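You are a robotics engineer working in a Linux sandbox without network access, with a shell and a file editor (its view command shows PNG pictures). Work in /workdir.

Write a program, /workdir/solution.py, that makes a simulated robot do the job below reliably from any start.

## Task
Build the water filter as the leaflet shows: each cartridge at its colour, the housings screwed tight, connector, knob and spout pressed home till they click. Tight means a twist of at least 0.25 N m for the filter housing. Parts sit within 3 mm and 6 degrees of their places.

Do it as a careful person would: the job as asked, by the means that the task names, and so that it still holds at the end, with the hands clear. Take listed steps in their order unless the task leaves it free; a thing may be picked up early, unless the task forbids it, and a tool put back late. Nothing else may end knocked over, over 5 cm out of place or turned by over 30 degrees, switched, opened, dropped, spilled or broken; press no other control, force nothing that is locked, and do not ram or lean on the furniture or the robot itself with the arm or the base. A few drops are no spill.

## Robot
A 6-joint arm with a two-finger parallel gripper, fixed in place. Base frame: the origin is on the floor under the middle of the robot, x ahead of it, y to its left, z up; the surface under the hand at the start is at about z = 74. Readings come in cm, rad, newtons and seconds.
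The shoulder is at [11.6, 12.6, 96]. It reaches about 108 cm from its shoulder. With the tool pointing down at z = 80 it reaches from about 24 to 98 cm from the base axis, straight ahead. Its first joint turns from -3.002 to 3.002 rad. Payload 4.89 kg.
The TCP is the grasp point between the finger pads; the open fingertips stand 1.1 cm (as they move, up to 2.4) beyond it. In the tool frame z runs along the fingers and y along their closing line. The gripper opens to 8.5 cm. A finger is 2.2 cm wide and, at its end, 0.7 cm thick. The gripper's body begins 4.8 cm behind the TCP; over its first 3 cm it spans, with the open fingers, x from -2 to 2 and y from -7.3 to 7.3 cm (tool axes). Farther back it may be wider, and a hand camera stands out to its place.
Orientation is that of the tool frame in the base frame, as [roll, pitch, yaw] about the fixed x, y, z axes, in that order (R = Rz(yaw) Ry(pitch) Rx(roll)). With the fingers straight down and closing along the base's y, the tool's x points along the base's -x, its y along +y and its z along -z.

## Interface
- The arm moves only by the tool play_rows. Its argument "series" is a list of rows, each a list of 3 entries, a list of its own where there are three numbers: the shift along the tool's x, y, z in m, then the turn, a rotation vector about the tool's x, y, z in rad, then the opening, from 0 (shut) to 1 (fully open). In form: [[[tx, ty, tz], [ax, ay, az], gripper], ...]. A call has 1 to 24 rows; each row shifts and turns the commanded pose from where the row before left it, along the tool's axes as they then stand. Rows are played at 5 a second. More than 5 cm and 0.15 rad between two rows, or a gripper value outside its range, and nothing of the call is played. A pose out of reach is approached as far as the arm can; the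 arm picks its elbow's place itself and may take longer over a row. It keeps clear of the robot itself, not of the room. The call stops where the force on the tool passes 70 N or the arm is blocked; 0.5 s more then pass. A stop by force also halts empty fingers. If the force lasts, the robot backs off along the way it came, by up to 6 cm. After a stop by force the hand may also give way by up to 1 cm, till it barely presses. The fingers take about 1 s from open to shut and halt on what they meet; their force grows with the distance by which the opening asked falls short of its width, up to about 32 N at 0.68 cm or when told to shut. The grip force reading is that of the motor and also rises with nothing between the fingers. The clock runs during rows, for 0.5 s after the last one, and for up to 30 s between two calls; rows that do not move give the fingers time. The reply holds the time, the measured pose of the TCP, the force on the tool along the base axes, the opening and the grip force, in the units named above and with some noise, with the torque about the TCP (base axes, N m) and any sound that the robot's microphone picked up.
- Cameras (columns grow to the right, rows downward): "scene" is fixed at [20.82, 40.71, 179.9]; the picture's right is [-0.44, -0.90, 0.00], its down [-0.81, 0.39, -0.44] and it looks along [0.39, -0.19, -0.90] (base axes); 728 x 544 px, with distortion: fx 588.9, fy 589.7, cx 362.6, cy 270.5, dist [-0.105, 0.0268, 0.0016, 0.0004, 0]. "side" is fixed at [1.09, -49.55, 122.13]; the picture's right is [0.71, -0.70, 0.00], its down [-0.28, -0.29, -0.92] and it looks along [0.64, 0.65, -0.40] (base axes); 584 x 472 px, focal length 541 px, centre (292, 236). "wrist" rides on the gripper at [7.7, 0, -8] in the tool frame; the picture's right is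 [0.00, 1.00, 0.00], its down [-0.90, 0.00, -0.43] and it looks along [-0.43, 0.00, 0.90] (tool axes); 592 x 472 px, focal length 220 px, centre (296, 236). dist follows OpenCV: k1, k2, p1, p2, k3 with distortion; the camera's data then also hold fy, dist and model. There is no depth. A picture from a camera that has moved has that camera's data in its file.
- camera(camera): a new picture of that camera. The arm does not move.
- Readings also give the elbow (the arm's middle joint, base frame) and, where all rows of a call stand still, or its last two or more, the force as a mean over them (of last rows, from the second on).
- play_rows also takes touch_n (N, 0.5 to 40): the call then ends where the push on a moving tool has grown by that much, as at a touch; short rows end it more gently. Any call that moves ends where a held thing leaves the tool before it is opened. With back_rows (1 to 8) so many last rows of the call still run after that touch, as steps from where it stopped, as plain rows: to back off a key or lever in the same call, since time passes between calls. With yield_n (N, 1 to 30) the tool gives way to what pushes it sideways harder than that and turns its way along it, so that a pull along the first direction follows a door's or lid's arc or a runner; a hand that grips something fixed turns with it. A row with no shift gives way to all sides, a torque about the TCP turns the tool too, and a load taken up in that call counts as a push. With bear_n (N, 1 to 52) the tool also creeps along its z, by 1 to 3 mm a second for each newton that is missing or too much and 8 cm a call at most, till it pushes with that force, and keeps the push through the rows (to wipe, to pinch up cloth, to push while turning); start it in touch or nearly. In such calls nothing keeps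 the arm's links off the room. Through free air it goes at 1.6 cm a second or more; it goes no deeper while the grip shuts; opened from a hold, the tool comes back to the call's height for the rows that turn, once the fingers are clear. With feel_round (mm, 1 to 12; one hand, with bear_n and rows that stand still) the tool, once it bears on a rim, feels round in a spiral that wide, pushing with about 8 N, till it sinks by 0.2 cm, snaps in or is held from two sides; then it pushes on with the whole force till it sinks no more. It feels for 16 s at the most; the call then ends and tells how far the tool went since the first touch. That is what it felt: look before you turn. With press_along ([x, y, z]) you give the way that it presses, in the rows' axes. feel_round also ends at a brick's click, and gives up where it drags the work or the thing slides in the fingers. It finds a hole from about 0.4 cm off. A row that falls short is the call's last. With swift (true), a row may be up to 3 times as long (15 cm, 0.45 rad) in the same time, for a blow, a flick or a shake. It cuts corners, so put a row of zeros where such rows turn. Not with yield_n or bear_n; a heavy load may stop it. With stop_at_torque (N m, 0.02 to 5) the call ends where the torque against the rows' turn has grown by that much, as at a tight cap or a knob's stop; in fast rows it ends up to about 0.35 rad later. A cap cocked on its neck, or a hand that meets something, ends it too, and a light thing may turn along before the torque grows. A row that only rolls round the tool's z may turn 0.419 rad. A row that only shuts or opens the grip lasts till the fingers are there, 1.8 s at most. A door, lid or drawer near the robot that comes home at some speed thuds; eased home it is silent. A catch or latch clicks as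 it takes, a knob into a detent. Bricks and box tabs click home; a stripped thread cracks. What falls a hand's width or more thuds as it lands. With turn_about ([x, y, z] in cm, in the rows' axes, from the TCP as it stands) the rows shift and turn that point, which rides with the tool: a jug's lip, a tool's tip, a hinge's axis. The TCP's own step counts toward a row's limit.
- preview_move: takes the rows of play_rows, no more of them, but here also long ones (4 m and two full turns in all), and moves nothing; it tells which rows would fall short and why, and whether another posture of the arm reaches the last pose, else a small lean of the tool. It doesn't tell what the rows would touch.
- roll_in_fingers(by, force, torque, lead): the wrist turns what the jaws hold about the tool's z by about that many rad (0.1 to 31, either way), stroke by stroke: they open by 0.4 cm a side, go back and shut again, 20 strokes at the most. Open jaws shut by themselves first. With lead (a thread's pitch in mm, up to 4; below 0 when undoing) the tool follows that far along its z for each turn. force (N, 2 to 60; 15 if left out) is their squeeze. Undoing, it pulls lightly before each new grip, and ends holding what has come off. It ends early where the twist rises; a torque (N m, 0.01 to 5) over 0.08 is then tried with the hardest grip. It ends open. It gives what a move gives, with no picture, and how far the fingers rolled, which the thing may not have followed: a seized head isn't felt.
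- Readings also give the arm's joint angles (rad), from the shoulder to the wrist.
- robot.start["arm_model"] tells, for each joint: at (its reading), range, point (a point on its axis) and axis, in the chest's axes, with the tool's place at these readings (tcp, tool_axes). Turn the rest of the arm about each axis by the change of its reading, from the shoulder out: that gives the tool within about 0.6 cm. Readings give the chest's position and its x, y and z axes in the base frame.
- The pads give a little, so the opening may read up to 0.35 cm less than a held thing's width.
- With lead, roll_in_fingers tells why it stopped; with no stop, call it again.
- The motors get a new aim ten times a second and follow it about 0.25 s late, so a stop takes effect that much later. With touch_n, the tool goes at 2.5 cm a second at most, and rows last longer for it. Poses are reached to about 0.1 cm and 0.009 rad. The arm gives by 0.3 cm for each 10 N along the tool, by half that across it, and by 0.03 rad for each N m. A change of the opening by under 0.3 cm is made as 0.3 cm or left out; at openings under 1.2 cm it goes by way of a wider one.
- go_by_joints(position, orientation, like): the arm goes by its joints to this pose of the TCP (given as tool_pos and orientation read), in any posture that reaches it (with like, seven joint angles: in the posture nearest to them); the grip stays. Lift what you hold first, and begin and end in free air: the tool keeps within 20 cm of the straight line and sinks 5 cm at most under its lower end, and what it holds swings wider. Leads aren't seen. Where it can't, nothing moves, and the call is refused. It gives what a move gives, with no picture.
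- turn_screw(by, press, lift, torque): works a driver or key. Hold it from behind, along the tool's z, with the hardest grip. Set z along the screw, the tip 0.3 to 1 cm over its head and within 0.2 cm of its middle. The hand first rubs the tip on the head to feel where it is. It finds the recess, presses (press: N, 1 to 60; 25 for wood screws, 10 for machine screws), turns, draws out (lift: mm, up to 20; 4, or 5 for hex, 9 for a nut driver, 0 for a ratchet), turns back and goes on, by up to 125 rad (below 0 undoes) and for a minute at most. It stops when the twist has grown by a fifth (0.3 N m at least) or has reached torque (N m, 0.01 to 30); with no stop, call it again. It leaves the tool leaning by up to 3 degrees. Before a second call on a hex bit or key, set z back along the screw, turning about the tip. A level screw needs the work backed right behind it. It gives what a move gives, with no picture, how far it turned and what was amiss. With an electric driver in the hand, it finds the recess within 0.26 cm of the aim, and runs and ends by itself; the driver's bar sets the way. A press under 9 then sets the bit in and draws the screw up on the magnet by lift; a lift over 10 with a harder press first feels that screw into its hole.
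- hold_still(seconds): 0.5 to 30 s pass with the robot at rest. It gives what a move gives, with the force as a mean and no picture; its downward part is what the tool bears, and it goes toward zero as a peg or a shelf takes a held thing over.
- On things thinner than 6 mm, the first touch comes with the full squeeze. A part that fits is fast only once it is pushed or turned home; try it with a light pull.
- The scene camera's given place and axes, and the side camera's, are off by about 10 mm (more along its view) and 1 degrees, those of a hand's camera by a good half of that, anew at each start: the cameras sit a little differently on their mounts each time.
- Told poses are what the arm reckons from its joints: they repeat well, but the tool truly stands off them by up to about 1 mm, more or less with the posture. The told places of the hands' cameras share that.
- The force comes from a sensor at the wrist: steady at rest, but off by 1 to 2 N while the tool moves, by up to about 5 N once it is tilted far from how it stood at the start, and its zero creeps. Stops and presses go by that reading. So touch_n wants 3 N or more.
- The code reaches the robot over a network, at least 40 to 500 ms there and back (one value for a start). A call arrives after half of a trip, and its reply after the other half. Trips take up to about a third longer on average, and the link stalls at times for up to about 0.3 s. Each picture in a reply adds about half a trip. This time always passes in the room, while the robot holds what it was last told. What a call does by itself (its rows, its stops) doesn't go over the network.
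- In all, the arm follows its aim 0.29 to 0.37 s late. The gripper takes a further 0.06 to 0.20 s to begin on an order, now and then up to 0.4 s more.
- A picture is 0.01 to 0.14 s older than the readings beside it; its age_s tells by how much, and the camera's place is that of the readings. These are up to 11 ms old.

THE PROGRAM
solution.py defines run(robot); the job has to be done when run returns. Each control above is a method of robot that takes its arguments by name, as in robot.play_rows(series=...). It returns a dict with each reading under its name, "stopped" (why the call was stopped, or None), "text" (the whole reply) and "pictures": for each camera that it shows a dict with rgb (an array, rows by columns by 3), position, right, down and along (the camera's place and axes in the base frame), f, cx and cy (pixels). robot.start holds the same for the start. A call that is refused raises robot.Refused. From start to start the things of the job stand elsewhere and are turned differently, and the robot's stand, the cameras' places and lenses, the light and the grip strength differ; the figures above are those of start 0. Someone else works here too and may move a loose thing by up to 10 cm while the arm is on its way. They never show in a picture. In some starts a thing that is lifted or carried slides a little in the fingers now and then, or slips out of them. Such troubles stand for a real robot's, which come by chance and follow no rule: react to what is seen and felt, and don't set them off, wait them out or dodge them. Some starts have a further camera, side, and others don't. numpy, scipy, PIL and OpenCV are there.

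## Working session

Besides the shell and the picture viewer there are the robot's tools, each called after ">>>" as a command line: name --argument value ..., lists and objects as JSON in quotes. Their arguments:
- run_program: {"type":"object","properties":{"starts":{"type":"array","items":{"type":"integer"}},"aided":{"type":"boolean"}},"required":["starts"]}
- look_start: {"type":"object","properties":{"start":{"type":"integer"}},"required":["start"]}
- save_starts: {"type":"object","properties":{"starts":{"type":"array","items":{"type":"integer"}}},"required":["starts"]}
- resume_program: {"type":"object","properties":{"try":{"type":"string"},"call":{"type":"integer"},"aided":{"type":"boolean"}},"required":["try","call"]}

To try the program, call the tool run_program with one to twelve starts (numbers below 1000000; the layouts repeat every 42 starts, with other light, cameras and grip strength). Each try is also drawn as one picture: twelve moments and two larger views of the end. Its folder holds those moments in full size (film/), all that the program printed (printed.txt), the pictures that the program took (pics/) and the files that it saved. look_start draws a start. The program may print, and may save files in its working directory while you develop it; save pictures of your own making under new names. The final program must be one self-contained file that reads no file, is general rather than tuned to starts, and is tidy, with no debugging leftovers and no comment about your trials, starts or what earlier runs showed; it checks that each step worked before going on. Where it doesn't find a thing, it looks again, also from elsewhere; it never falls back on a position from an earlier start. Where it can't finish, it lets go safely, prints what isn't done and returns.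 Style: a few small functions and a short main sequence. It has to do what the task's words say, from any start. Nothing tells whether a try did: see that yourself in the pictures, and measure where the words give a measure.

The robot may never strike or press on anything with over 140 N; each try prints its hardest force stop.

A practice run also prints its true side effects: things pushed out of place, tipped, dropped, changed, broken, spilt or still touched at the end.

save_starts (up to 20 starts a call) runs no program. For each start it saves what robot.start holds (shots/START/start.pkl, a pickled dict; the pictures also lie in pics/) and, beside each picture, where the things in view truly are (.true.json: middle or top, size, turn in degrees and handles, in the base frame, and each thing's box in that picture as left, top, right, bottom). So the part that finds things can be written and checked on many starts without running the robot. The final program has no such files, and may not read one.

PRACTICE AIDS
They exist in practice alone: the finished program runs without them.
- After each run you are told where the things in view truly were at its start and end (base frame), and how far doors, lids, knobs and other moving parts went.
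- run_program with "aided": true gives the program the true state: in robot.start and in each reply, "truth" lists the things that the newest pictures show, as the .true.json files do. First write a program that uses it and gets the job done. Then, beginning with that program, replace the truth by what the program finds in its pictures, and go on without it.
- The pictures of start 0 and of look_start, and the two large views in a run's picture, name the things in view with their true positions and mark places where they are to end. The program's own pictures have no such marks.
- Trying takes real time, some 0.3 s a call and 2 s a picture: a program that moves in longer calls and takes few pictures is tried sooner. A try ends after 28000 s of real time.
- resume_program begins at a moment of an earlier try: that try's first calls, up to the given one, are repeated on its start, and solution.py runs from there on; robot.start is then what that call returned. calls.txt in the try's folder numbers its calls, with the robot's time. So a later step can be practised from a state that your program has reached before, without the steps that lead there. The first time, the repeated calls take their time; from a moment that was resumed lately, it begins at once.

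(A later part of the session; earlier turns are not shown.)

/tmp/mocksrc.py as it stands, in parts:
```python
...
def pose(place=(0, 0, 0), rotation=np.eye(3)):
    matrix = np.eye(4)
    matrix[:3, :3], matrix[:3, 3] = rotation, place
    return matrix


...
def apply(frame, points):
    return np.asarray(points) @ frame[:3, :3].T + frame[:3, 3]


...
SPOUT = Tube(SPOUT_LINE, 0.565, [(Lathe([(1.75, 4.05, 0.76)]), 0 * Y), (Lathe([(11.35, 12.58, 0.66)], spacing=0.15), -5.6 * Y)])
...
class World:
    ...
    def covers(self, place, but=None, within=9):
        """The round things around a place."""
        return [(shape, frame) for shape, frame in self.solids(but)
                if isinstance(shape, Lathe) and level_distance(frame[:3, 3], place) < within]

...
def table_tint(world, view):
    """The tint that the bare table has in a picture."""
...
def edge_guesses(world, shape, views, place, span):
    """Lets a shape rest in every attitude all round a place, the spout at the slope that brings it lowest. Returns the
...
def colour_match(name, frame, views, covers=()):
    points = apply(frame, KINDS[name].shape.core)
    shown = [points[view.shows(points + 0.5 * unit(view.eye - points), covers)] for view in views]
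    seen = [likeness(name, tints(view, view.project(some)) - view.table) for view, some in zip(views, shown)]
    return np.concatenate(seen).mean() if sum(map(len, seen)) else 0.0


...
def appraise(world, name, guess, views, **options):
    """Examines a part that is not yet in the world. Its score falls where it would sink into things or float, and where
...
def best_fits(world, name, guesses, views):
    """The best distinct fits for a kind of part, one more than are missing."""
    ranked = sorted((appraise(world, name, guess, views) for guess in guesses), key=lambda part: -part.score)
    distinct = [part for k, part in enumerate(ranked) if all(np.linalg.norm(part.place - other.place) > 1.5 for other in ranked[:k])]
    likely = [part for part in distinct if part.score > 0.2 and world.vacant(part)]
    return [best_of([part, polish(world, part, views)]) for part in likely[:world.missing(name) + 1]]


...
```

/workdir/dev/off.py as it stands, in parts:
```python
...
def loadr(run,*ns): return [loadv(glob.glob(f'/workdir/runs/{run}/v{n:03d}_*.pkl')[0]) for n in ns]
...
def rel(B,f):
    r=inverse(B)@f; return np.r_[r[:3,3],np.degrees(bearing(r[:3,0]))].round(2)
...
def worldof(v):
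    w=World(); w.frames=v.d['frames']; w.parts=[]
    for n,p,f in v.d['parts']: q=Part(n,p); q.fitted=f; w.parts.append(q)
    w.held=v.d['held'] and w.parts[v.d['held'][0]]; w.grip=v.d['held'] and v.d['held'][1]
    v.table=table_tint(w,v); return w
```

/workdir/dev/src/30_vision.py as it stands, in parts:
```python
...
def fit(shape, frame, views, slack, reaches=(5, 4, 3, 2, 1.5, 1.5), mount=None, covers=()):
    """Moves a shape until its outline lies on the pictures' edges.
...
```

```bash
cd /workdir; cat dev/pic.py; cat dev/off.py
```

```text
"""pic.py cols size  run:n:name[:pad] ... -> crops round the true place of a thing (or the believed one with ~)"""
from off import *
cols,size=int(sys.argv[1]),int(sys.argv[2]); ims=[]
for a in sys.argv[3:]:
    st,n,name,*r=a.split(':'); run=st if '_' in st else sorted(glob.glob(f'/workdir/runs/*_start{st}'))[-1].split('/')[-1]
    v=loadr(run,int(n))[0]; w=worldof(v); B=w.frames['base']; R=float(r[0]) if r else 5
    if ',' in name: c=apply(B,np.array(list(map(float,name.split(','))))); P=[]
    else:
        P=[p for p in w.parts if name.strip('~') in p.name and not p.fitted]
        T=[np.array(t['centre']) for t in v.truth or [] if name in t['name']]
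        ax=v.eye+v.pose[:3,2]*20; c=min(T or [p.place for p in P],key=lambda c:np.linalg.norm(c-ax))
    px=v.project(c); h=R*v.focal[0]/np.linalg.norm(c-v.eye); k=size/(2*h); M=np.array([[k,0,size/2-k*px[0]],[0,k,size/2-k*px[1]]])
    im=cv2.warpAffine((255*(v.rgb/255.)**.7).astype('u1'),M,(size,size),flags=cv2.INTER_CUBIC)[:,:,::-1].copy()
    for p in P if len(r)>1 else []:
        Q=apply(p.pose,p.shape.outline(apply(inverse(p.pose),v.eye))[0])
        for q in v.project(Q)[::2]: cv2.circle(im,tuple(np.round((M@np.r_[q,1])*16).astype(int).tolist()),14,(0,255,255),-1,cv2.LINE_AA,4)
    cv2.putText(im,f'{st}#{n}',(4,16),0,.5,(0,0,255),1); ims.append(im)
sheet(ims,cols)
import sys,glob,pickle,os
sys.path.insert(0,'/workdir')
for f in sorted(glob.glob('/workdir/dev/src/*.py')): exec(open(f).read())
np.set_printoptions(suppress=True,precision=3,linewidth=170)
def loadv(f):
    d=pickle.load(open(f,'rb')); p=dict(d['pic']); p['rgb']=cv2.imdecode(p['rgb'],1)
    v=View(p,d['tool'],d['mount'] if 'new' in d else inverse(d['tool'])@camera_pose(p)@d['mount'],d['opening']); v.truth=d.get('truth'); v.off=d.get('off'); v.name=f; v.d=d; return v
def loadr(run,*ns): return [loadv(glob.glob(f'/workdir/runs/{run}/v{n:03d}_*.pkl')[0]) for n in ns]
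def tru(v,name,near=None):
    L=[t for t in v.truth if name in t['name']]
    if near is not None: L.sort(key=lambda t:np.linalg.norm(np.array(t['centre'])-near))
    return L
def onz(v,px,z):
    d=v.pose[:3,:3]@np.r_[(np.array(px)-v.centre)/v.focal,1]; return v.eye+d*(z-v.eye[2])/d[2]
def tri(vs,pxs):
    A=np.zeros((3,3));b=np.zeros(3)
    for v,px in zip(vs,pxs):
        d=unit(v.pose[:3,:3]@np.r_[(np.array(px)-v.centre)/v.focal,1]); M=np.eye(3)-np.outer(d,d); A+=M; b+=M@v.eye
    return np.linalg.solve(A,b)
def crop(v,items,size=400,pad=12,dots=True,gamma=.7):
    P=[apply(f,s.outline(apply(inverse(f),v.eye))[0]) for s,f in items]; P=np.vstack(P); px=v.project(P)
    c=(px.max(0)+px.min(0))/2; h=(px.max(0)-px.min(0)).max()/2+pad; k=size/(2*h)
    M=np.array([[k,0,size/2-k*c[0]],[0,k,size/2-k*c[1]]])
    im=cv2.warpAffine((255*(v.rgb/255.)**gamma).astype('u1'),M,(size,size),flags=cv2.INTER_CUBIC)[:,:,::-1].copy()
    if dots:
        for p,ok in zip(px,v.shows(P)):
            if ok: cv2.circle(im,tuple(np.round((M@np.r_[p,1])*16).astype(int).tolist()),14,(0,255,255),-1,cv2.LINE_AA,4)
    return im
def sheet(ims,cols,out='/workdir/pics/a.png'):
    ims=list(ims)
    while len(ims)%cols: ims.append(ims[0]*0)
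    cv2.imwrite(out,np.vstack([np.hstack(ims[i:i+cols]) for i in range(0,len(ims),cols)]))
def dimfit(make,p0,sd,cases,slack,reaches=(4,3,2,2,1.5,1.5,1.2)):
    """cases: list of [frame, views]; alternates pose and dimensions jointly by finite differences"""
    p=np.array(p0,float); sd=np.array(sd,float); f0=[c[0].copy() for c in cases]; tot=np.zeros(len(p)+6*len(cases))
    S=np.diag(1/np.square(np.r_[sd,np.concatenate([c[2] if len(c)>2 else slack for c in cases])]))
    from scipy.spatial import cKDTree
    for reach in reaches:
        sh=make(p); shs=[make(p+0.01*e) for e in np.eye(len(p))]; O=[];W=[];J=[]
        for ci,c in enumerate(cases):
            f=c[0]
            for v in c[1]:
                eye=apply(inverse(f),v.eye); P,T,Ou,pol=sh.outline(eye); seen=v.shows(apply(f,P))
                if seen.sum()<5: continue
                o,w,sl=edge_equations(sh,f,v,reach); P=P[seen]; mv=sl[:,:3]@f[:3,:3]
                j=np.zeros((len(o),len(tot))); j[:,len(p)+6*ci:len(p)+6*ci+6]=sl[:,:6]
                for k,s2 in enumerate(shs):
                    P2,T2=s2.outline(eye)[:2]; d,ix=cKDTree(np.c_[P2,T2]).query(np.c_[P,T[seen]]); D=P2[ix]-P; D-=T2[ix]*(D*T2[ix]).sum(1)[:,None]
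                    j[:,k]=np.where(np.linalg.norm(D,axis=1)<0.025,(D*mv).sum(1)/0.01,0)
                O.append(o);W.append(w);J.append(j)
        O,W,J=map(np.concatenate,(O,W,J)); ch=np.zeros(len(tot))
        for sc in np.array([1,.5,.3,.3])*reach:
            t=.5*W/(1+((O-J@ch)/sc)**2)**2; H=J.T@(J*t[:,None])+S; ch=np.linalg.solve(H,J.T@(t*O)-S@tot)
        tot+=ch; p=p+ch[:len(p)]
        for ci,c in enumerate(cases):
            d=ch[len(p)+6*ci:][:6]; c[0]=pose(c[0][:3,3]+d[:3],turn(d[3:])@c[0][:3,:3])
    print('dims',p,'sd',np.sqrt(np.diag(np.linalg.inv(H)))[:len(p)],'match',round(np.mean(W*(abs(O-J@ch)<.9)),2))
    return p
def loadrun(d,pat='*'): return [loadv(f) for f in sorted(glob.glob(f'{d}/v*_{pat}.pkl'))]
def rundir(s): return sorted(glob.glob(f'/workdir/runs/*_start{s}'))[-1]
def truths(V):
    T={}
    for v in V:
        for t in v.truth or []: T[(t['name'],tuple(t['centre']))]=t
    return list(T.values())
def basepose(T):
    b=[t for t in T if 'base' in t['name']][0]; return pose([*b['centre'][:2],TABLE],turn(np.radians(b['yaw'])*Z))
def mosaic(V,F,x0,x1,y0,y1,k,z=0.5):
    xs,ys=np.meshgrid(np.arange(x0,x1,1/k),np.arange(y1,y0,-1/k)); P=apply(F,np.stack([xs,ys,0*xs+z],-1))
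    best=np.full(xs.shape,1e9); out=np.zeros((*xs.shape,3),'u1')
    for v in V:
        px=v.project(P); d=np.linalg.norm(P-v.eye,axis=-1)+1e9*~(v.shows(P)&(px[...,1]<400)); m=d<best; best[m]=d[m]
        out[m]=(255*sample(v.image,px)**1.5).clip(0,255).astype('u1')[m]
    return out[:,:,::-1].copy()
def survey(s):
    V=loadrun(rundir(s)); T=truths(V); B=basepose(T)
    B=fit(Wire(*NECK_RIMS,*SMALL_RIMS),B,V[:4],[1,1,.15,.003,.003,.05],(3,2,1.5,1.5))[0]
    return V,T,B
def rel(B,f):
    r=inverse(B)@f; return np.r_[r[:3,3],np.degrees(bearing(r[:3,0]))].round(2)
def draw(v,items,gamma=.8):
    im=(255*(v.rgb/255.)**gamma).astype('u1')[:,:,::-1].copy()
    for s,f in items:
        P=apply(f,s.outline(apply(inverse(f),v.eye))[0])
        for p in v.project(P)[v.shows(P)]: cv2.circle(im,tuple(np.round(p*16).astype(int).tolist()),12,(0,0,255),-1,cv2.LINE_AA,4)
    return im
_S={}
def survey(s):
    if s in _S: return _S[s]
    V=loadrun(rundir(s)); T=truths(V); B=basepose(T)
    B,m,mount=fit(Wire(*NECK_RIMS,*SMALL_RIMS),B,V,[1,1,.15,.003,.003,.05],(5,4,4,3,3,2,1.5,1.5),V[0].d['mount'])
    return V,T,B
NAME={'filter housing':'housing','housing seal':'seal','hose connector':'connector','spout collar':'collar','filter spout':'spout'}
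def kindof(t):
    n=t['name']; return NAME.get(n,'cap' if 'cap' in n else n)
def furnish(V,B):
    w=World(); w.frames['base']=B; yaws=np.arange(-.4,.41,.025)
    for n,lo,hi in (('seal board',(-45,-15),(-20,25)),('spout board',(20,-15),(45,25)),('leaflet',(-20,6),(20,30)),('basket',(45,-15),(72,25)),('wall',(-80,0),(-46,1))):
        w.frames[n]=find_wire(FURNISHINGS[n][0],V,Plan(B,lo,hi,.4),yaws)[0]
    return w
def scene(s):
    V,T,B=survey(s); f=f'/tmp/w{s}.pkl'
    if os.path.exists(f): w=World(); w.frames=pickle.load(open(f,'rb'))
    else: w=furnish(V,B); pickle.dump(w.frames,open(f,'wb'))
    for v in V: v.table=table_tint(w,v)
    o=B[:3,3]-basepose(T)[:3,3]
    G=[(kindof(t),np.array(t['centre'])+o,t['tilt']) for t in T if 'base' not in t['name']]+[('knob',apply(w.frames['spout board'],[-5,-1,1.9]),0)]
    return V,G,w
def worldof(v):
    w=World(); w.frames=v.d['frames']; w.parts=[]
    for n,p,f in v.d['parts']: q=Part(n,p); q.fitted=f; w.parts.append(q)
    w.held=v.d['held'] and w.parts[v.d['held'][0]]; w.grip=v.d['held'] and v.d['held'][1]
    v.table=table_tint(w,v); return w
```

```bash
cd /workdir; for s in 79 83 91 89 80; do echo == $s; ls runs/020_start$s/v*.pkl | tail -75 | xargs -n1 basename | tr '\n' ' ' | sed 's/.pkl//g' | cut -c1-900; echo; done; grep -n "spout" runs/020_start91/*.txt | grep -v log.txt | tail -5 | cut -c1-300; ls runs/020_start91 | grep -v pkl
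```

```text
== 79
v261_inspect v262_inspect v263_pick v264_search_near v265_search_near v266_search_near v267_search_near v268_refind_base v269_refind_base v270_survey v271_survey v272_survey v273_survey v274_survey v275_survey v276_survey v277_survey v278_survey v279_survey v280_search_near v281_search_near v282_search_near v283_search_near v284_search_near v285_search_near v286_search_near v287_search_near v288_search_near v289_search_near v290_search_near v291_search_near v292_survey v293_survey v294_survey v295_survey v296_survey v297_survey v298_survey v299_survey v300_survey v301_survey v302_search_near v303_search_near v304_search_near v305_search_near v306_search_near v307_search_near v308_search_near v309_search_near v310_search_near v311_search_near v312_search_near v313_search_near v314_survey v315_survey v316_survey v317_survey v318_survey v319_survey v320_survey v321_survey v322_survey v323_s

== 83
v197_inspect v198_inspect v199_inspect v200_inspect v201_inspect v202_inspect v203_inspect v204_inspect v205_pick v206_inspect v207_inspect v208_inspect v209_inspect v210_inspect v211_inspect v212_inspect v213_inspect v214_inspect v215_inspect v216_inspect v217_inspect v218_inspect v219_inspect v220_inspect v221_inspect v222_inspect v223_inspect v224_inspect v225_inspect v226_pick v227_inspect v228_inspect v229_pick v230_inspect v231_inspect v232_pick v233_search_near v234_search_near v235_search_near v236_search_near v237_refind_base v238_refind_base v239_survey v240_survey v241_survey v242_survey v243_survey v244_survey v245_survey v246_survey v247_survey v248_survey v249_search_near v250_search_near v251_search_near v252_search_near v253_search_near v254_search_near v255_search_near v256_search_near v257_inspect v258_inspect v259_pick v260_inspect v261_inspect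 v262_pick v263_inspect v

== 91
v248_search_near v249_search_near v250_search_near v251_search_near v252_search_near v253_search_near v254_search_near v255_search_near v256_search_near v257_survey v258_survey v259_survey v260_survey v261_survey v262_survey v263_survey v264_survey v265_survey v266_survey v267_search_near v268_search_near v269_search_near v270_search_near v271_search_near v272_search_near v273_search_near v274_search_near v275_search_near v276_search_near v277_search_near v278_search_near v279_survey v280_survey v281_survey v282_survey v283_survey v284_survey v285_survey v286_survey v287_survey v288_survey v289_search_near v290_search_near v291_search_near v292_search_near v293_search_near v294_search_near v295_search_near v296_search_near v297_search_near v298_search_near v299_search_near v300_search_near v301_survey v302_survey v303_survey v304_survey v305_survey v306_survey v307_survey v308_survey v30

== 89
v340_pick v341_line_up v342_line_up v343_inspect v344_inspect v345_search_near v346_search_near v347_search_near v348_search_near v349_survey v350_survey v351_survey v352_survey v353_survey v354_survey v355_survey v356_survey v357_survey v358_survey v359_search_near v360_search_near v361_search_near v362_search_near v363_search_near v364_search_near v365_search_near v366_search_near v367_search_near v368_search_near v369_search_near v370_search_near v371_survey v372_survey v373_survey v374_survey v375_survey v376_survey v377_survey v378_survey v379_survey v380_survey v381_search_near v382_search_near v383_search_near v384_search_near v385_search_near v386_search_near v387_search_near v388_search_near v389_search_near v390_search_near v391_search_near v392_search_near v393_survey v394_survey v395_survey v396_survey v397_survey v398_survey v399_survey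 v400_survey v401_survey v402_survey v4

== 80
v234_inspect v235_inspect v236_inspect v237_inspect v238_inspect v239_search_near v240_search_near v241_search_near v242_search_near v243_inspect v244_inspect v245_inspect v246_inspect v247_inspect v248_inspect v249_inspect v250_inspect v251_search_near v252_search_near v253_search_near v254_search_near v255_inspect v256_inspect v257_inspect v258_inspect v259_inspect v260_inspect v261_inspect v262_inspect v263_inspect v264_inspect v265_search_near v266_search_near v267_search_near v268_search_near v269_inspect v270_inspect v271_inspect v272_inspect v273_inspect v274_inspect v275_inspect v276_inspect v277_inspect v278_inspect v279_pick v280_inspect v281_inspect v282_inspect v283_inspect v284_pick v285_inspect v286_inspect v287_pick v288_set_down v289_search_near v290_search_near v291_search_near v292_search_near v293_refind_base v294_refind_base v295_inspect v296_inspect v297_pick v298_se

runs/020_start91/printed.txt:4:2031  the spout was not found
runs/020_start91/printed.txt:5:2190  the spout was not found
runs/020_start91/printed.txt:6:2348  the spout was not found
runs/020_start91/printed.txt:7:GIVEUP spout
runs/020_start91/printed.txt:8:Stopped because the spout was not found.
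calls.txt
err.txt
film
film.png
log.txt
pics
printed.txt
solution.py
```

```bash
cd /workdir; cat dev/hooks.py | cut -c1-220; cat dev/m74.py
```

```text
import pickle, time, traceback, functools
np.set_printoptions(suppress=True, linewidth=200)
LOG=open('log.txt','w'); JOB=[None]; SHOT=[0]; TAG=['']; CAM=[{}]
def fmt(x):
    if isinstance(x,np.ndarray): return '['+' '.join(f'{v:.2f}' for v in x.ravel())+']'
    return f'{x:.2f}' if isinstance(x,(float,np.floating)) else str(x)
def log(*a): print(*map(fmt,a),file=LOG,flush=True)
def now(): return JOB[0].arm.reply['t']
def loc(p): return apply(inverse(JOB[0].world.frames['base']),p)
def deg(a,b): return float(np.degrees(angle_between(a,b)))
TRUE={'housing':'filter housing','seal':'housing seal','spout':'filter spout'}
def true_of(part):
    L=[t for t in CAM[0].get('truth') or [] if TRUE.get(part.name,part.name) in t['name']]
    if not L: return ''
    c=apply(part.pose,[0,-2.8,8]) if part.name=='spout' else part.place
    t=min(L,key=lambda t:np.linalg.norm(np.array(t['centre'])-c))
    return 'err'+fmt((c-t['centre'])@JOB[0].world.frames['base'][:3,:3])+f" t{deg(part.axis,Z):.0f}/{t['tilt']}"
def wrap(name,after=None,before=None,cls=None):
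    f=getattr(cls,name) if cls else globals()[name]
    @functools.wraps(f)
    def g(*a,**k):
        old=TAG[0]
        if not cls: TAG[0]=name
        pre=before(*a,**k) if before else None
        try: r=f(*a,**k)
        except Exception as e:
            if not getattr(e,'told',0): e.told=1; log(now(),'SETBACK',name,e if isinstance(e,Setback) else traceback.format_exc()); print(int(now()),'' if isinstance(e,Setback) else 'BUG',str(e)[:70])
            raise
        finally: TAG[0]=old
        if after: after(r,pre,*a,**k)
        return r
    setattr(cls,name,g) if cls else globals().__setitem__(name,g)
def saved(v,pre,job):
    SHOT[0]+=1; p=dict(CAM[0]['pictures']['wrist']); p['rgb']=cv2.imencode('.png',p['rgb'])[1]
    w=job.world
    pickle.dump(dict(pic=p,mount=job.mount,tool=job.arm.pose,opening=job.arm.opening,truth=CAM[0].get('truth'),new=1,t=now(),frames=w.frames,
        parts=[(q.name,q.pose,bool(q.fitted)) for q in w.parts],held=job.held and (w.parts.index(job.held),job.grip)),open(f'v{SHOT[0]:03d}_{TAG[0]}.pkl','wb'))
HELD=[None,0]
ERR=open('err.txt','w')
def played(r,pre,arm,poses,**k):
    print(arm.reply['t'],TAG[0],len(poses),*k,bool(r),fmt(poses[-1][:3,3]-pre[:3,3]),fmt(arm.pose[:3,3]-poses[-1][:3,3]),(turn_vector(arm.pose[:3,:3]@poses[-1][:3,:3].T)*1000).round(0),file=ERR,flush=True)
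    job=JOB[0]; CAM[0]=dict(CAM[0],truth=arm.reply.get('truth'))
    if job and job.held and arm.reply.get('truth'):
        part=job.held; c=apply(arm.pose@job.grip,[0,-2.8,8] if part.name=='spout' else [0,0,0]); L=[t for t in arm.reply['truth'] if TRUE.get(part.name,part.name) in t['name']]
        if L:
            t=min(L,key=lambda t:np.linalg.norm(np.array(t['centre'])-c)); q=apply(inverse(arm.pose),np.array(t['centre']))
            if HELD[0] is part and np.linalg.norm(q-HELD[1])>0.3: log(arm.reply['t'],'SLID',TAG[0],part.name,q-HELD[1],'tilt',t['tilt'],'/',deg((arm.pose@job.grip)[:3,2],Z),'w',arm.opening,'down',-arm.pose[2,:3])
            HELD[:]=part,q
    elif job and not job.held: HELD[0]=None
    if k and (r or 'touch_n' not in k or TAG[0] in('insert',)) or r:
        p=arm.reply; extra=[l[:(28 if "changed by as much" in l else 150)] for l in p['text'].split('\n') if l and not l.startswith(('t:','tool_pos','orient','contact','wrist_t','opening','gripper_f','joint','elbow','che
        log('   ',p['t'],TAG[0],*[f'{a[:5]}={b}' for a,b in k.items() if a!='press_along'],'at',loc(arm.pose[:3,3]),'F',np.array(p['contact_force']),'Tz',p['wrist_torque'][2],'w',p['opening'],*extra)
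wrap('__init__',lambda r,p,job,robot:JOB.__setitem__(0,job),cls=Job); wrap('snap',saved,cls=Job); wrap('play',played,lambda arm,*a,**k:arm.aim,cls=Arm)
wrap('calibrate',lambda r,p,job,*a:log(now(),'cal',r[1],job.mount[:3,3]))
wrap('take_stock',lambda r,p,job:log(now(),'stock',job.mount[:3,3],list(job.world.frames),*[f'{q.name[:4]}{q.score:.2f}' for q in job.world.parts]))
wrap('inspect',lambda r,p,job,part,*a:log(now(),f'#{SHOT[0]} inspect',part.name,bool(r),part.score,loc(part.place),'moved',part.place-p,true_of(part)),lambda job,part,*a:part.place.copy())
wrap('plan_grasp',lambda g,p,w,part,st:log(now(),'grasp',round(time.process_time()-p),'s cost',g.cost,*([] if g.tool is None else ['slant',np.degrees(np.arctan2(g.grip[0,2],-g.grip[2,2])),'lean',deg(g.tool[:3,2],-Z),'gap
wrap('pick',lambda r,p,job,g,v:log(now(),'picked w',job.arm.opening,'f',job.arm.reply['gripper_force'],job.grip[:3,3]-g.grip[:3,3]))
SCORE=[0]
def ex(name,guess,views,*a,_f=examine,**k):
    r=_f(name,guess,views,*a,**k); SCORE.append(r); return r
examine=ex
def fg(r,p,job,view): log(now(),f'#{SHOT[0]} inhand',SCORE[p[1]].score,max(q.score for q in SCORE[p[1]+1:]),job.grip[:3,3]-p[0][:3,3],'deg',deg(job.grip[:3,2],p[0][:3,2]),true_of(job.held))
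wrap('follow_grip',fg,lambda job,view:(job.grip.copy(),len(SCORE)))
MATCH=[0]
def ft(*a,_f=fit,**k):
    r=_f(*a,**k); MATCH[0]=r[1]; return r
fit=ft
wrap('follow_base',lambda r,p,job,*a,**k:log(now(),'base',float(MATCH[0]),(inverse(p)@job.world.frames['base'])[:3,3],np.degrees(bearing((inverse(p)@job.world.frames['base'])[:3,0]))),lambda job,*a,**k:job.world.frames['
wrap('insert',lambda r,p,job,st,goal,sp:log(now(),'inserted' if r else 'NOT INSERTED','short',short_of(job,goal),((job.arm.pose@job.grip)[:3,3]-goal[:3,3])[:2]))
wrap('sits_right',lambda r,p,job,st,part,v:log(now(),f'#{SHOT[0]}','SITS' if r else 'SITS NOT',st.name,SCORE[-1].score,loc(SCORE[-1].place)-st.home,'deg',deg(SCORE[-1].axis,Z),true_of(part)))
wrap('fit_part',lambda r,p,job,st:log(now(),'DONE',st.name,true_of([q for q in job.world.parts if q.fitted is st][0]),'\n'))
wrap('tap_in',lambda r,p,job,st,goal:log(now(),'tapped in' if r else 'NOT TAPPED IN','short',short_of(job,goal),((job.arm.pose@job.grip)[:3,3]-goal[:3,3])@pad_axes(job.arm.pose)))
wrap('insert_spout',lambda r,p,job,st,goal:log(now(),'inserted' if r else 'NOT INSERTED','short',short_of(job,goal)))
def newfound(r,p,w,*a,**k):
    if JOB[0].surveys>1 or len(a)>3:
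        for q in w.parts:
            if q not in p: log(now(),f'#{SHOT[0]} found',q.name,q.score,loc(q.place),true_of(q))
        log(now(),'missing',[n for n in KINDS if w.missing(n)],'cpu',int(time.process_time()))
wrap('find_parts',newfound,lambda w,*a,**k:list(w.parts))
wrap('plan_nudge',lambda r,p,w,part:log(now(),'nudgeplan',*([] if r is None else [loc(apply(r[0],tip_depth(0)*Z)),r[1]@w.frames['base'][:3,:3],'lean',deg(r[0][:3,2],-Z)])))
for n in ('audit','draw_out','put_aside','find_base','survey','search_near','search_everywhere','refind_base','recover','set_down','screw','drop_seal','line_up','let_go','find_loose','fetch','ease_seal','nudge','poke','t
    wrap(n,None,(lambda n:lambda *a,**k:log(now(),n) if n not in('find_loose','take','poke','fetch','let_go','line_up','draw_out') else None)(n))
_run=run
class Spy:
    def __init__(s,r): s.r=r
    def __getattr__(s,n): return getattr(s.r,n)
    def camera(s,**k): CAM[0]=s.r.camera(**k); return CAM[0]
def run(robot):
    robot=Spy(robot)
    try: _run(robot); print('end',int(now()),'cpu',int(time.process_time()))
    except Exception: log(traceback.format_exc()); print(traceback.format_exc()[-300:])
from off import *
import re,time
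KIND=os.environ.get('KIND','spout'); TN={'spout':'filter spout','seal':'housing seal','housing':'filter housing'}.get(KIND,KIND)
for st in sys.argv[1:]:
    run=f'019_start{st}'; L=open(f'/workdir/runs/{run}/log.txt').read().split('\n')
    F=sorted(glob.glob(f'/workdir/runs/{run}/v*_search_near.pkl')); ts=[pickle.load(open(f,'rb'))['t'] for f in F]
    for l in L:
        if 'TESTDROP '+KIND not in l: continue
        t0=float(l.split()[0]); k=next((k for k,t in enumerate(ts) if t>t0),None)
        if k is None: continue
        V=[loadv(f) for f in F[k:k+4]]; w=worldof(V[-1])
        for v in V: v.table=table_tint(w,v)
        B=w.frames['base']; c=apply(B,[float(x) for x in l.split('[')[1].split(']')[0].split()]); c[2]=TABLE
        T=[t for v in V for t in v.truth if TN in t['name'] and (KIND!='spout' or t['name']==TN)]
        t1=time.time(); G=edge_guesses(w,KINDS[KIND].shape,V,c,15); t2=time.time(); R=best_fits(w,KIND,G,V)
        mid=[0,-2.8,8] if KIND=='spout' else [0,0,0]
        t=min(T,key=lambda t:np.linalg.norm(t['centre']-c)) if T else None
        print(st,F[k].split('/')[-1][:4],t and (rel(B,pose(t['centre']))[:3].round(0),t['tilt'],round(level_distance(np.array(t['centre']),c))),'%.0f+%.0fs'%(t2-t1,time.time()-t2),
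              *['%.2f d%.1f'%(r.score,np.linalg.norm(apply(r.pose,mid)-t['centre']) if t else -1) for r in R],flush=True)
```

```bash
cd /workdir/dev; cat > m80.py <<'E'
from off import *
for st,ns in ((79,(264,265,266,267)),(83,(233,234,235,236)),(91,(207,208,209,210)),(89,(345,346,347,348))):
    for v in loadr(f'020_start{st}',*ns):
        B=v.d['frames']['base']
        print(st,v.name[-22:],[(rel(B,pose(t['centre']))[:3],t['tilt'],t.get('yaw')) for t in v.truth if t['name']=='filter spout'])
E
timeout 100 python3 m80.py; python3 pic.py 4 380 79:264:filter\ spout:14 79:266:filter\ spout:14 83:233:filter\ spout:14 83:235:filter\ spout:14 89:345:filter\ spout:14 89:347:filter\ spout:14 91:207:40,2,1:22 91:209:40,2,1:22
```

```text
79 9/v264_search_near.pkl [(array([  8.26, -15.31,   0.75]), 91, 90.0)]
79 9/v265_search_near.pkl [(array([  8.26, -15.31,   0.75]), 91, 90.0)]
79 9/v266_search_near.pkl [(array([  8.26, -15.31,   0.75]), 91, 90.0)]
79 9/v267_search_near.pkl [(array([  8.26, -15.31,   0.75]), 91, 90.0)]
83 3/v233_search_near.pkl [(array([19.31, -7.18,  1.61]), 66, -101.0)]
83 3/v234_search_near.pkl [(array([19.31, -7.18,  1.61]), 66, -101.0)]
83 3/v235_search_near.pkl [(array([19.31, -7.18,  1.61]), 66, -101.0)]
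83 3/v236_search_near.pkl [(array([19.31, -7.18,  1.61]), 66, -101.0)]
91 1/v207_search_near.pkl []
91 1/v208_search_near.pkl []
91 1/v209_search_near.pkl []
91 1/v210_search_near.pkl []
89 9/v345_search_near.pkl [(array([ 7.14, -4.33,  4.07]), 112, -5.0)]
89 9/v346_search_near.pkl [(array([ 7.14, -4.33,  4.07]), 112, -5.0)]
89 9/v347_search_near.pkl [(array([ 7.14, -4.33,  4.07]), 112, -5.0)]
89 9/v348_search_near.pkl [(array([ 7.14, -4.33,  4.07]), 112, -5.0)]
```

View /workdir/pics/a.png

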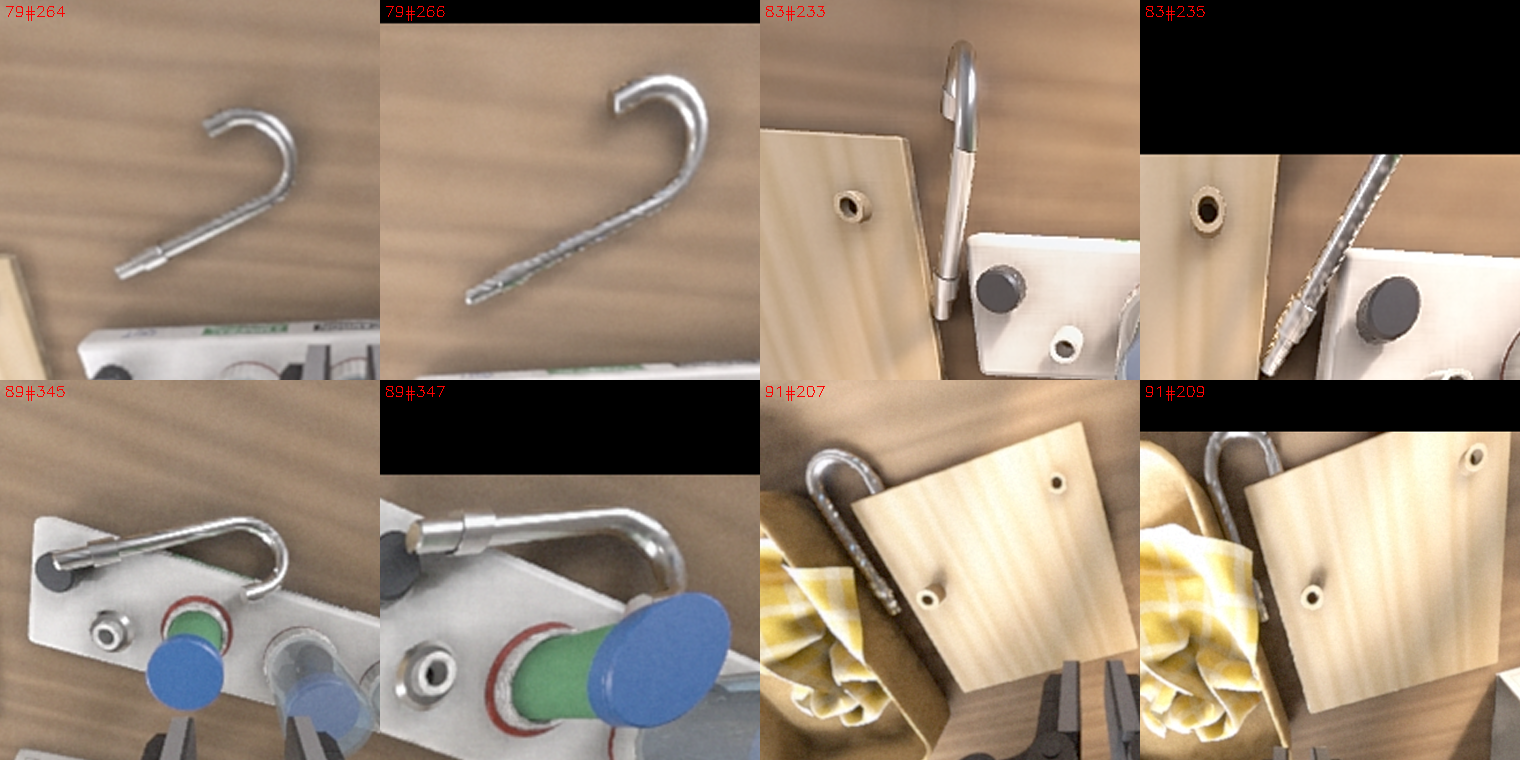

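```bash
cd /workdir/dev; cat > m81.py <<'E'
from off import *
import time
st=sys.argv[1]; n=int(sys.argv[2])
V=loadr(f'020_start{st}',*range(n,n+4)); w=worldof(V[-1]); B=w.frames['base']
for v in V: v.table=table_tint(w,v)
T=[t for v in V for t in v.truth if t['name']=='filter spout'][0]; c=np.array(T['centre'])
place=apply(B,[float(x) for x in sys.argv[3].split(',')])
t0=time.time(); G=edge_guesses(w,SPOUT,V,place,15); print(time.time()-t0)
for g in G[:12]:
    p=appraise(w,'spout',g,V); covers=w.covers(g[:3,3]); f,m,_=fit(SPOUT,g,V,(0.7, 0.7, 0.4, 0.2, 0.2, 0.2),(6, 5, 4, 3, 2, 1.5),covers=covers)
    print(round(np.linalg.norm(apply(g,[0,-2.8,8])-c),2),round(np.linalg.norm(apply(p.pose,[0,-2.8,8])-c),2),'score %.2f match %.2f col %.2f'%(p.score,m,colour_match('spout',f,V,covers)))
for r in best_fits(w,'spout',G,V): print(r.score,apply(r.pose,[0,-2.8,8])-c)
E
timeout 300 python3 m81.py 79 264 7,-13.3,0; sed -n 1,150p src/30_vision.py
```

```text
44.10192537307739
0.26 0.15 score 0.44 match 0.46 col 0.93
0.4 0.25 score 0.40 match 0.42 col 0.92
0.34 0.26 score 0.43 match 0.50 col 0.93
7.34 7.34 score 0.25 match 0.36 col 0.50
7.76 7.72 score 0.19 match 0.29 col 0.58
8.03 7.8 score 0.22 match 0.28 col 0.59
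7.62 7.65 score 0.25 match 0.31 col 0.66
7.2 7.2 score 0.25 match 0.34 col 0.52
7.91 7.78 score 0.26 match 0.32 col 0.67
1.91 1.75 score 0.24 match 0.29 col 0.69
2.18 2.05 score 0.23 match 0.27 col 0.69
1.36 1.27 score 0.24 match 0.29 col 0.69
0.44263927827305727 [ 0.14   0.007 -0.049]
0.29074551166194756 [5.077 1.794 1.631]


# ---------------------------------------------------------------- pictures and outline fitting

PALM_EDGE = np.array([2.0, 0.0, -4.8])


def gripper_links(opening):
    """The gripper's links on the +y side as (y0, z0, y1, z1, radius, half width in x), in the tool frame."""
    y, tip = opening / 2, tip_depth(opening)
    swung = np.arcsin((y - 0.57) / 5.75)
    knuckle = (3.06 + 3.18 * np.cos(0.57 - swung), -8.35 + 3.18 * np.sin(0.57 - swung))
    return [(y + 0.37, tip - 0.37, y + 0.37, tip - 3.75, 0.37, 1.1),
            (y + 0.7, tip - 2.6, y + 2.55, tip - 5.1, 0.55, 1.4),
            (y + 2.55, tip - 5.1, *knuckle, 0.6, 1.4),
            (*knuckle, 3.06, -8.35, 0.6, 1.4),
            (y + 0.75, tip - 4.45, 1.32, -7.75, 0.6, 1.95)]


def link_corners(opening):
    for y0, z0, y1, z1, radius, width in gripper_links(opening):
        way = unit(np.array([0, y1 - y0, z1 - z0])) * radius
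        across = np.cross(X, way)
        ends = [np.array([0, y0, z0]) - way, np.array([0, y1, z1]) + way]
        corners = np.array([end + a * across + b * width * X for end in ends for a in (1, -1) for b in (1, -1)])
        yield corners
        yield corners * [1, -1, 1]


def camera_pose(picture):
    axes = np.array([picture["right"], picture["down"], picture["along"]]).T
    return pose(picture["position"], Rotation.from_matrix(axes).as_matrix())


class View:
    """A picture with its camera. For the hand's camera, the tool pose, the mount and the opening are given."""

    def __init__(self, picture, tool=None, mount=None, opening=0.0):
        self.focal = np.array([picture["f"], picture.get("fy", picture["f"])])
        self.centre = np.array([picture["cx"], picture["cy"]]) - 0.5
        self.rgb = np.ascontiguousarray(picture["rgb"])
        if "dist" in picture:
            matrix = np.array([[self.focal[0], 0, self.centre[0]], [0, self.focal[1], self.centre[1]], [0, 0, 1]])
            self.rgb = cv2.undistort(self.rgb, matrix, np.array(picture["dist"], float))
        self.image = cv2.GaussianBlur(np.sqrt(self.rgb.astype(np.float32) / 255), (0, 0), 0.6)
        self.tool, self.opening = tool, opening
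        self.place(camera_pose(picture) if tool is None else tool @ mount)

    def place(self, camera):
        self.pose, self.eye = camera, camera[:3, 3]
        self.free = np.ones(self.rgb.shape[:2], np.uint8)
        if self.tool is not None:
            for corners in link_corners(self.opening):
                hull = cv2.convexHull(self.project(apply(self.tool, corners)).clip(-3000, 3000).astype(np.int32))
                cv2.fillConvexPoly(self.free, hull, 0)
            self.free = cv2.erode(self.free, np.ones((7, 7), np.uint8))

    def project(self, points):
        local = (points - self.eye) @ self.pose[:3, :3]
        return local[..., :2] / np.maximum(local[..., 2:], 0.3) * self.focal + self.centre

    def shows(self, points, covers=()):
        """Which points lie in the picture, and neither behind the fingers nor behind one of the covers."""
        pixels, size = self.project(points), np.array(self.rgb.shape[1::-1])
        inside = ((pixels > 3) & (pixels < size - 4)).all(-1)
        column, row = np.moveaxis(pixels.clip(0, size - 1).astype(int), -1, 0)
        clear = self.free[row, column] > 0
        if self.tool is not None:
            clear |= np.abs(apply(inverse(self.tool), points)[..., 1]) < self.opening / 2 - 0.1
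            clear &= row < self.project(apply(self.tool, PALM_EDGE))[1]
        for shape, place in covers:
            clear &= ~shape.hides(apply(inverse(place), points), apply(inverse(place), self.eye))
        return inside & clear


def sample(image, pixels, method=cv2.INTER_LINEAR):
    """The image's values at an array of pixels of any shape."""
    flat = pixels.reshape(-1, 2).astype(np.float32)
    count = len(flat)
    flat = np.resize(flat, (count // 1024 + 1, 1024, 2)) if count else np.zeros((1, 1, 2), np.float32)
    values = cv2.remap(image, flat, None, method, borderMode=cv2.BORDER_REPLICATE)
    return values.reshape(-1, *image.shape[2:])[:count].reshape(*pixels.shape[:-1], *image.shape[2:])


def circle(centre, radius, count):
    """Points of a level circle and their outward directions."""
    angles = (np.arange(count) + 0.5) * 2 * np.pi / count
    outward = np.c_[np.cos(angles), np.sin(angles), np.zeros(count)]
    return np.asarray(centre) + radius * outward, outward


def find_edges(view, points, tangents, outward, polarity, reach):
    """For each outline point: the normal in the picture, the offset along it to the best edge, and its strength."""
    pixels = view.project(points)
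    way = unit(view.project(points + 0.01 * tangents) - pixels)
    normal = way[:, ::-1] * [1, -1]
    normal *= np.where(((view.project(points + 0.01 * outward) - pixels) * normal).sum(1) < 0, -1, 1)[:, None]
    steps = np.arange(-reach - 0.75, reach + 0.76, 0.25)
    lines = pixels[:, None] + steps[:, None] * normal[:, None]
    colours = sum(sample(view.image, lines + k * way[:, None], cv2.INTER_CUBIC) for k in (-1, 0, 1)) / 3
    slope, steps = colours[:, 4:] - colours[:, :-4], steps[2:-2]
    strength = np.linalg.norm(slope, axis=2) * (slope.sum(2) * polarity[:, None] >= 0)
    peaks = (strength[:, 1:-1] >= strength[:, :-2]) & (strength[:, 1:-1] > strength[:, 2:])
    merit = peaks * np.sqrt(strength[:, 1:-1]) * np.exp(-0.7 * (steps[1:-1] / reach) ** 2)
    best, index = merit.argmax(1) + 1, np.arange(len(points))
    before, peak, after = (strength[index, best + k] for k in (-1, 0, 1))
    offset = steps[best] + np.clip(0.125 * (before - after) / (before - 2 * peak + after - 1e-9), -0.25, 0.25)
    return normal, offset, peak * (merit.max(1) > 0)


def edge_equations(shape, frame, view, reach, covers=()):
    """Offsets to the outline's edges in pixels, their weights, and their slopes for moves of thing and camera."""
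    points, tangents, outward, polarity = shape.outline(apply(inverse(frame), view.eye))
    seen = view.shows(apply(frame, points), covers)
    points, rotation = apply(frame, points[seen]), frame[:3, :3]
    normal, offset, strength = find_edges(view, points, tangents[seen] @ rotation.T, outward[seen] @ rotation.T, polarity[seen], reach)
    local = apply(inverse(view.pose), points)
    slope = normal * view.focal / local[:, 2:]
    slope = np.c_[slope, -(slope * local[:, :2]).sum(1) / local[:, 2]]
    moved = slope @ view.pose[:3, :3].T
    slopes = np.c_[moved, np.cross(points - frame[:3, 3], moved), -slope, -np.cross(local, slope)]
    return offset, np.clip((strength - 0.008) / 0.04, 0, 1), slopes


def fit(shape, frame, views, slack, reaches=(5, 4, 3, 2, 1.5, 1.5), mount=None, covers=()):
    """Moves a shape until its outline lies on the pictures' edges.

    slack tells how far it may shift and turn about the base axes, as six standard deviations or as a covariance.
    With a mount, the hand camera's place is fitted too. covers are round things, as (shape, pose), that may hide
    edges. Returns the pose, the share of the outline that lies on edges, and the mount.
    """
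    stiffness = np.diag(np.r_[np.zeros(6), [1.0] * 3, [2500.0] * 3] * (1 if mount is not None else 1e12))
    stiffness[:6, :6] = np.linalg.inv(slack if np.ndim(slack) == 2 else np.diag(np.square(slack)))
    total, match = np.zeros(12), 0.0
    for reach in reaches:
        offset, weight, slopes = map(np.concatenate, zip(*(edge_equations(shape, frame, view, reach, covers) for view in views)))
        if len(offset) < 12:
            return frame, 0.0, mount
        change = np.zeros(12)
        for scale in np.array([1, 0.5, 0.3, 0.3]) * reach:
            trust = 0.5 * weight / (1 + ((offset - slopes @ change) / scale) ** 2) ** 2
            change = np.linalg.solve(slopes.T @ (slopes * trust[:, None]) + stiffness, slopes.T @ (trust * offset) - stiffness @ total)
        total += change
        match = np.mean(weight * (np.abs(offset - slopes @ change) < 0.9))
        frame = pose(frame[:3, 3] + change[:3], turn(change[3:6]) @ frame[:3, :3])
        if mount is not None:
            mount = mount @ pose(change[6:9], turn(change[9:]))
            for view in views:
                view.place(view.tool @ mount)
    return frame, match, mount
```

```bash
cd /workdir; for f in runs/0{18,19,20}_start*/log.txt; do awk -v f=$(echo $f|cut -d/ -f2) '/tap_in touch/{n++} /inhand/{ih=$4" "$5" "$11" "$12" "$13} /grasp/{g=$8} /[tT][aA][pP][pP][eE][dD] [iI][nN]/{printf "%s t%d sl%d taps %d ih %s | %s %s %s %s", f,$1,g,n,ih,$2,$5,$6,$7; n=0; on=1; next} on&&/insert_spout touch/{printf " [%s z%s]",$3,$7} on&&/SLID/{printf " SLID"} on&&/(inserted|INSERTED|SETBACK)/{print " ->",$2,$4,$7; on=0}' $f; done | sed 's/touch=//g; s/_start/_/' | cut -c1-190
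```

```text
018_17 t1086 sl-28 taps 1 ih 0.54 0.55 err[-0.04 -0.11 -0.01] | tapped 1.38 [-0.18 0.06 [19 z16.37]] -> inserted 0.06 
018_19 t1075 sl-28 taps 0 ih 0.54 0.50 err[-0.09 0.08 -0.06] | tapped 1.38 [-0.03 0.03 [19 z16.52]] -> inserted 0.15 
018_20 t1092 sl-28 taps 0 ih 0.60 0.52 err[0.05 0.12 -0.11] | tapped 1.37 [-0.02 0.05 [19 z16.47]] -> inserted 0.07 
018_22 t1004 sl-28 taps 0 ih 0.67 0.63 err[0.02 0.02 -0.20] | tapped 1.35 [-0.01 0.05 [19 z16.35]] -> inserted 0.06 
018_24 t1035 sl-28 taps 1 ih 0.64 0.63 err[-0.07 -0.07 -0.16] | tapped 1.41 [-0.11 0.02 [19 z16.54]] -> inserted 0.07 
018_25 t1187 sl-28 taps 0 ih 0.68 0.66 err[-0.09 -0.03 -0.04] | tapped 1.31 [0.02 -0.05 [19 z16.45]] -> inserted 0.08 
018_54 t985 sl-28 taps 0 ih 0.66 0.64 err[-0.05 -0.08 -0.09] | tapped 1.41 [-0.05 -0.01 [19 z16.43]] -> inserted 0.11 
018_70 t1025 sl-28 taps 8 ih 0.57 0.50 err[0.00 0.22 -0.17] | tapped 1.42 [0.35 0.01 [19 z16.53]] -> inserted 0.04 
019_57 t2743 sl-42 taps 0 ih 0.00 -0.00 err[-0.04 0.01 0.01] | tapped 1.37 [-0.03 0.01 [19 z14.35]] -> inserted 0.11 
019_65 t2105 sl-35 taps 0 ih 0.29 0.29 err[-0.09 -0.07 -2.48] | tapped 1.40 [-0.04 -0.03 -> SETBACK the loose
019_65 t2221 sl-28 taps 25 ih 0.31 0.29 err[-0.17 -0.05 0.41] | NOT short 2.34 [0.51 -> NOT short 
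019_65 t2303 sl-28 taps 23 ih 0.46 0.51 err[-0.11 -0.06 0.45] | tapped 1.39 [-0.48 0.06 [5 z17.55]] [19 z17.48]] [26 z17.23]] -> SETBACK the loose
019_65 t2382 sl-28 taps 11 ih 0.62 0.62 err[0.04 0.21 -0.20] | tapped 1.35 [0.29 -0.07 [19 z16.53]] -> inserted 0.00 
019_74 t2029 sl-57 taps 2 ih 0.00 0.15 err[0.89 -0.06 0.22] | tapped 1.37 [0.20 -0.01 [19 z14.38]] SLID -> SETBACK the loose
019_74 t2263 sl-42 taps 0 ih 0.00 0.16 err[0.37 -0.06 -0.05] | tapped 1.30 [0.00 0.07 [19 z14.07]] SLID -> SETBACK the loose
019_75 t3099 sl-35 taps 0 ih 0.00 -0.00 err[-0.24 0.01 -0.10] | tapped 1.42 [-0.05 -0.00 [19 z14.38]] -> inserted -0.11 
019_76 t2320 sl-57 taps 0 ih 0.00 0.21 err[0.04 0.10 0.55] | tapped 1.35 [0.01 0.02 [5 z15.11]] [19 z14.96]] -> inserted 0.72 
020_80 t2481 sl-57 taps 0 ih 0.32 0.30 err[-0.37 -0.09 -2.06] | tapped 1.35 [0.06 0.01 [19 z16.62]] SLID -> SETBACK the loose
020_81 t1676 sl-28 taps 1 ih 0.64 0.64 err[0.09 0.05 -0.08] | tapped 1.34 [-0.12 -0.02 [19 z16.35]] -> inserted 0.07 
020_82 t2182 sl-35 taps 0 ih 0.00 0.08 err[-0.21 0.04 -0.06] | tapped 1.34 [-0.11 0.01 [19 z14.19]] -> inserted -0.16 
020_86 t2059 sl-57 taps 0 ih 0.00 0.26 err[0.23 -0.06 -2.25] | tapped 1.39 [-0.05 0.03 -> SETBACK the loose
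020_86 t2109 sl-28 taps 1 ih 0.63 0.59 err[-0.04 -0.16 -0.10] | tapped 1.41 [-0.14 -0.03 [19 z16.51]] -> inserted 0.03 
020_87 t2134 sl-57 taps 2 ih 0.00 0.16 err[-0.07 0.00 -0.10] | tapped 1.34 [0.20 0.08 [19 z14.25]] -> inserted 0.00 
020_88 t1999 sl-57 taps 23 ih 0.00 0.18 err[-0.23 -0.02 0.05] | tapped 1.46 [-0.45 -0.02 [5 z15.66]] [19 z15.59]] SLID [26 z14.73]] -> SETBACK the loose
020_88 t2171 sl-57 taps 25 ih 0.00 0.18 err[0.04 0.18 -0.33] | NOT short 2.03 [0.51 -> NOT short 
020_88 t2256 sl-57 taps 23 ih 0.00 0.24 err[0.03 0.17 -0.32] | tapped 1.37 [-0.50 -0.06 [5 z15.30]] -> SETBACK the loose
020_89 t2398 sl-57 taps 23 ih 0.00 0.19 err[-0.08 -0.09 -0.20] | tapped 1.38 [-0.49 -0.02 [5 z15.38]] [19 z15.30]] SLID -> SETBACK the loose
020_92 t1915 sl-42 taps 0 ih 0.00 0.26 err[0.46 -0.08 -2.49] | tapped 1.36 [0.06 -0.05 [19 z16.52]] SLID -> SETBACK the loose
020_92 t1967 sl-28 taps 0 ih 0.29 0.34 err[-0.05 -0.03 -0.14] | tapped 1.35 [0.01 0.09 [19 z16.38]] -> inserted -0.01 
```

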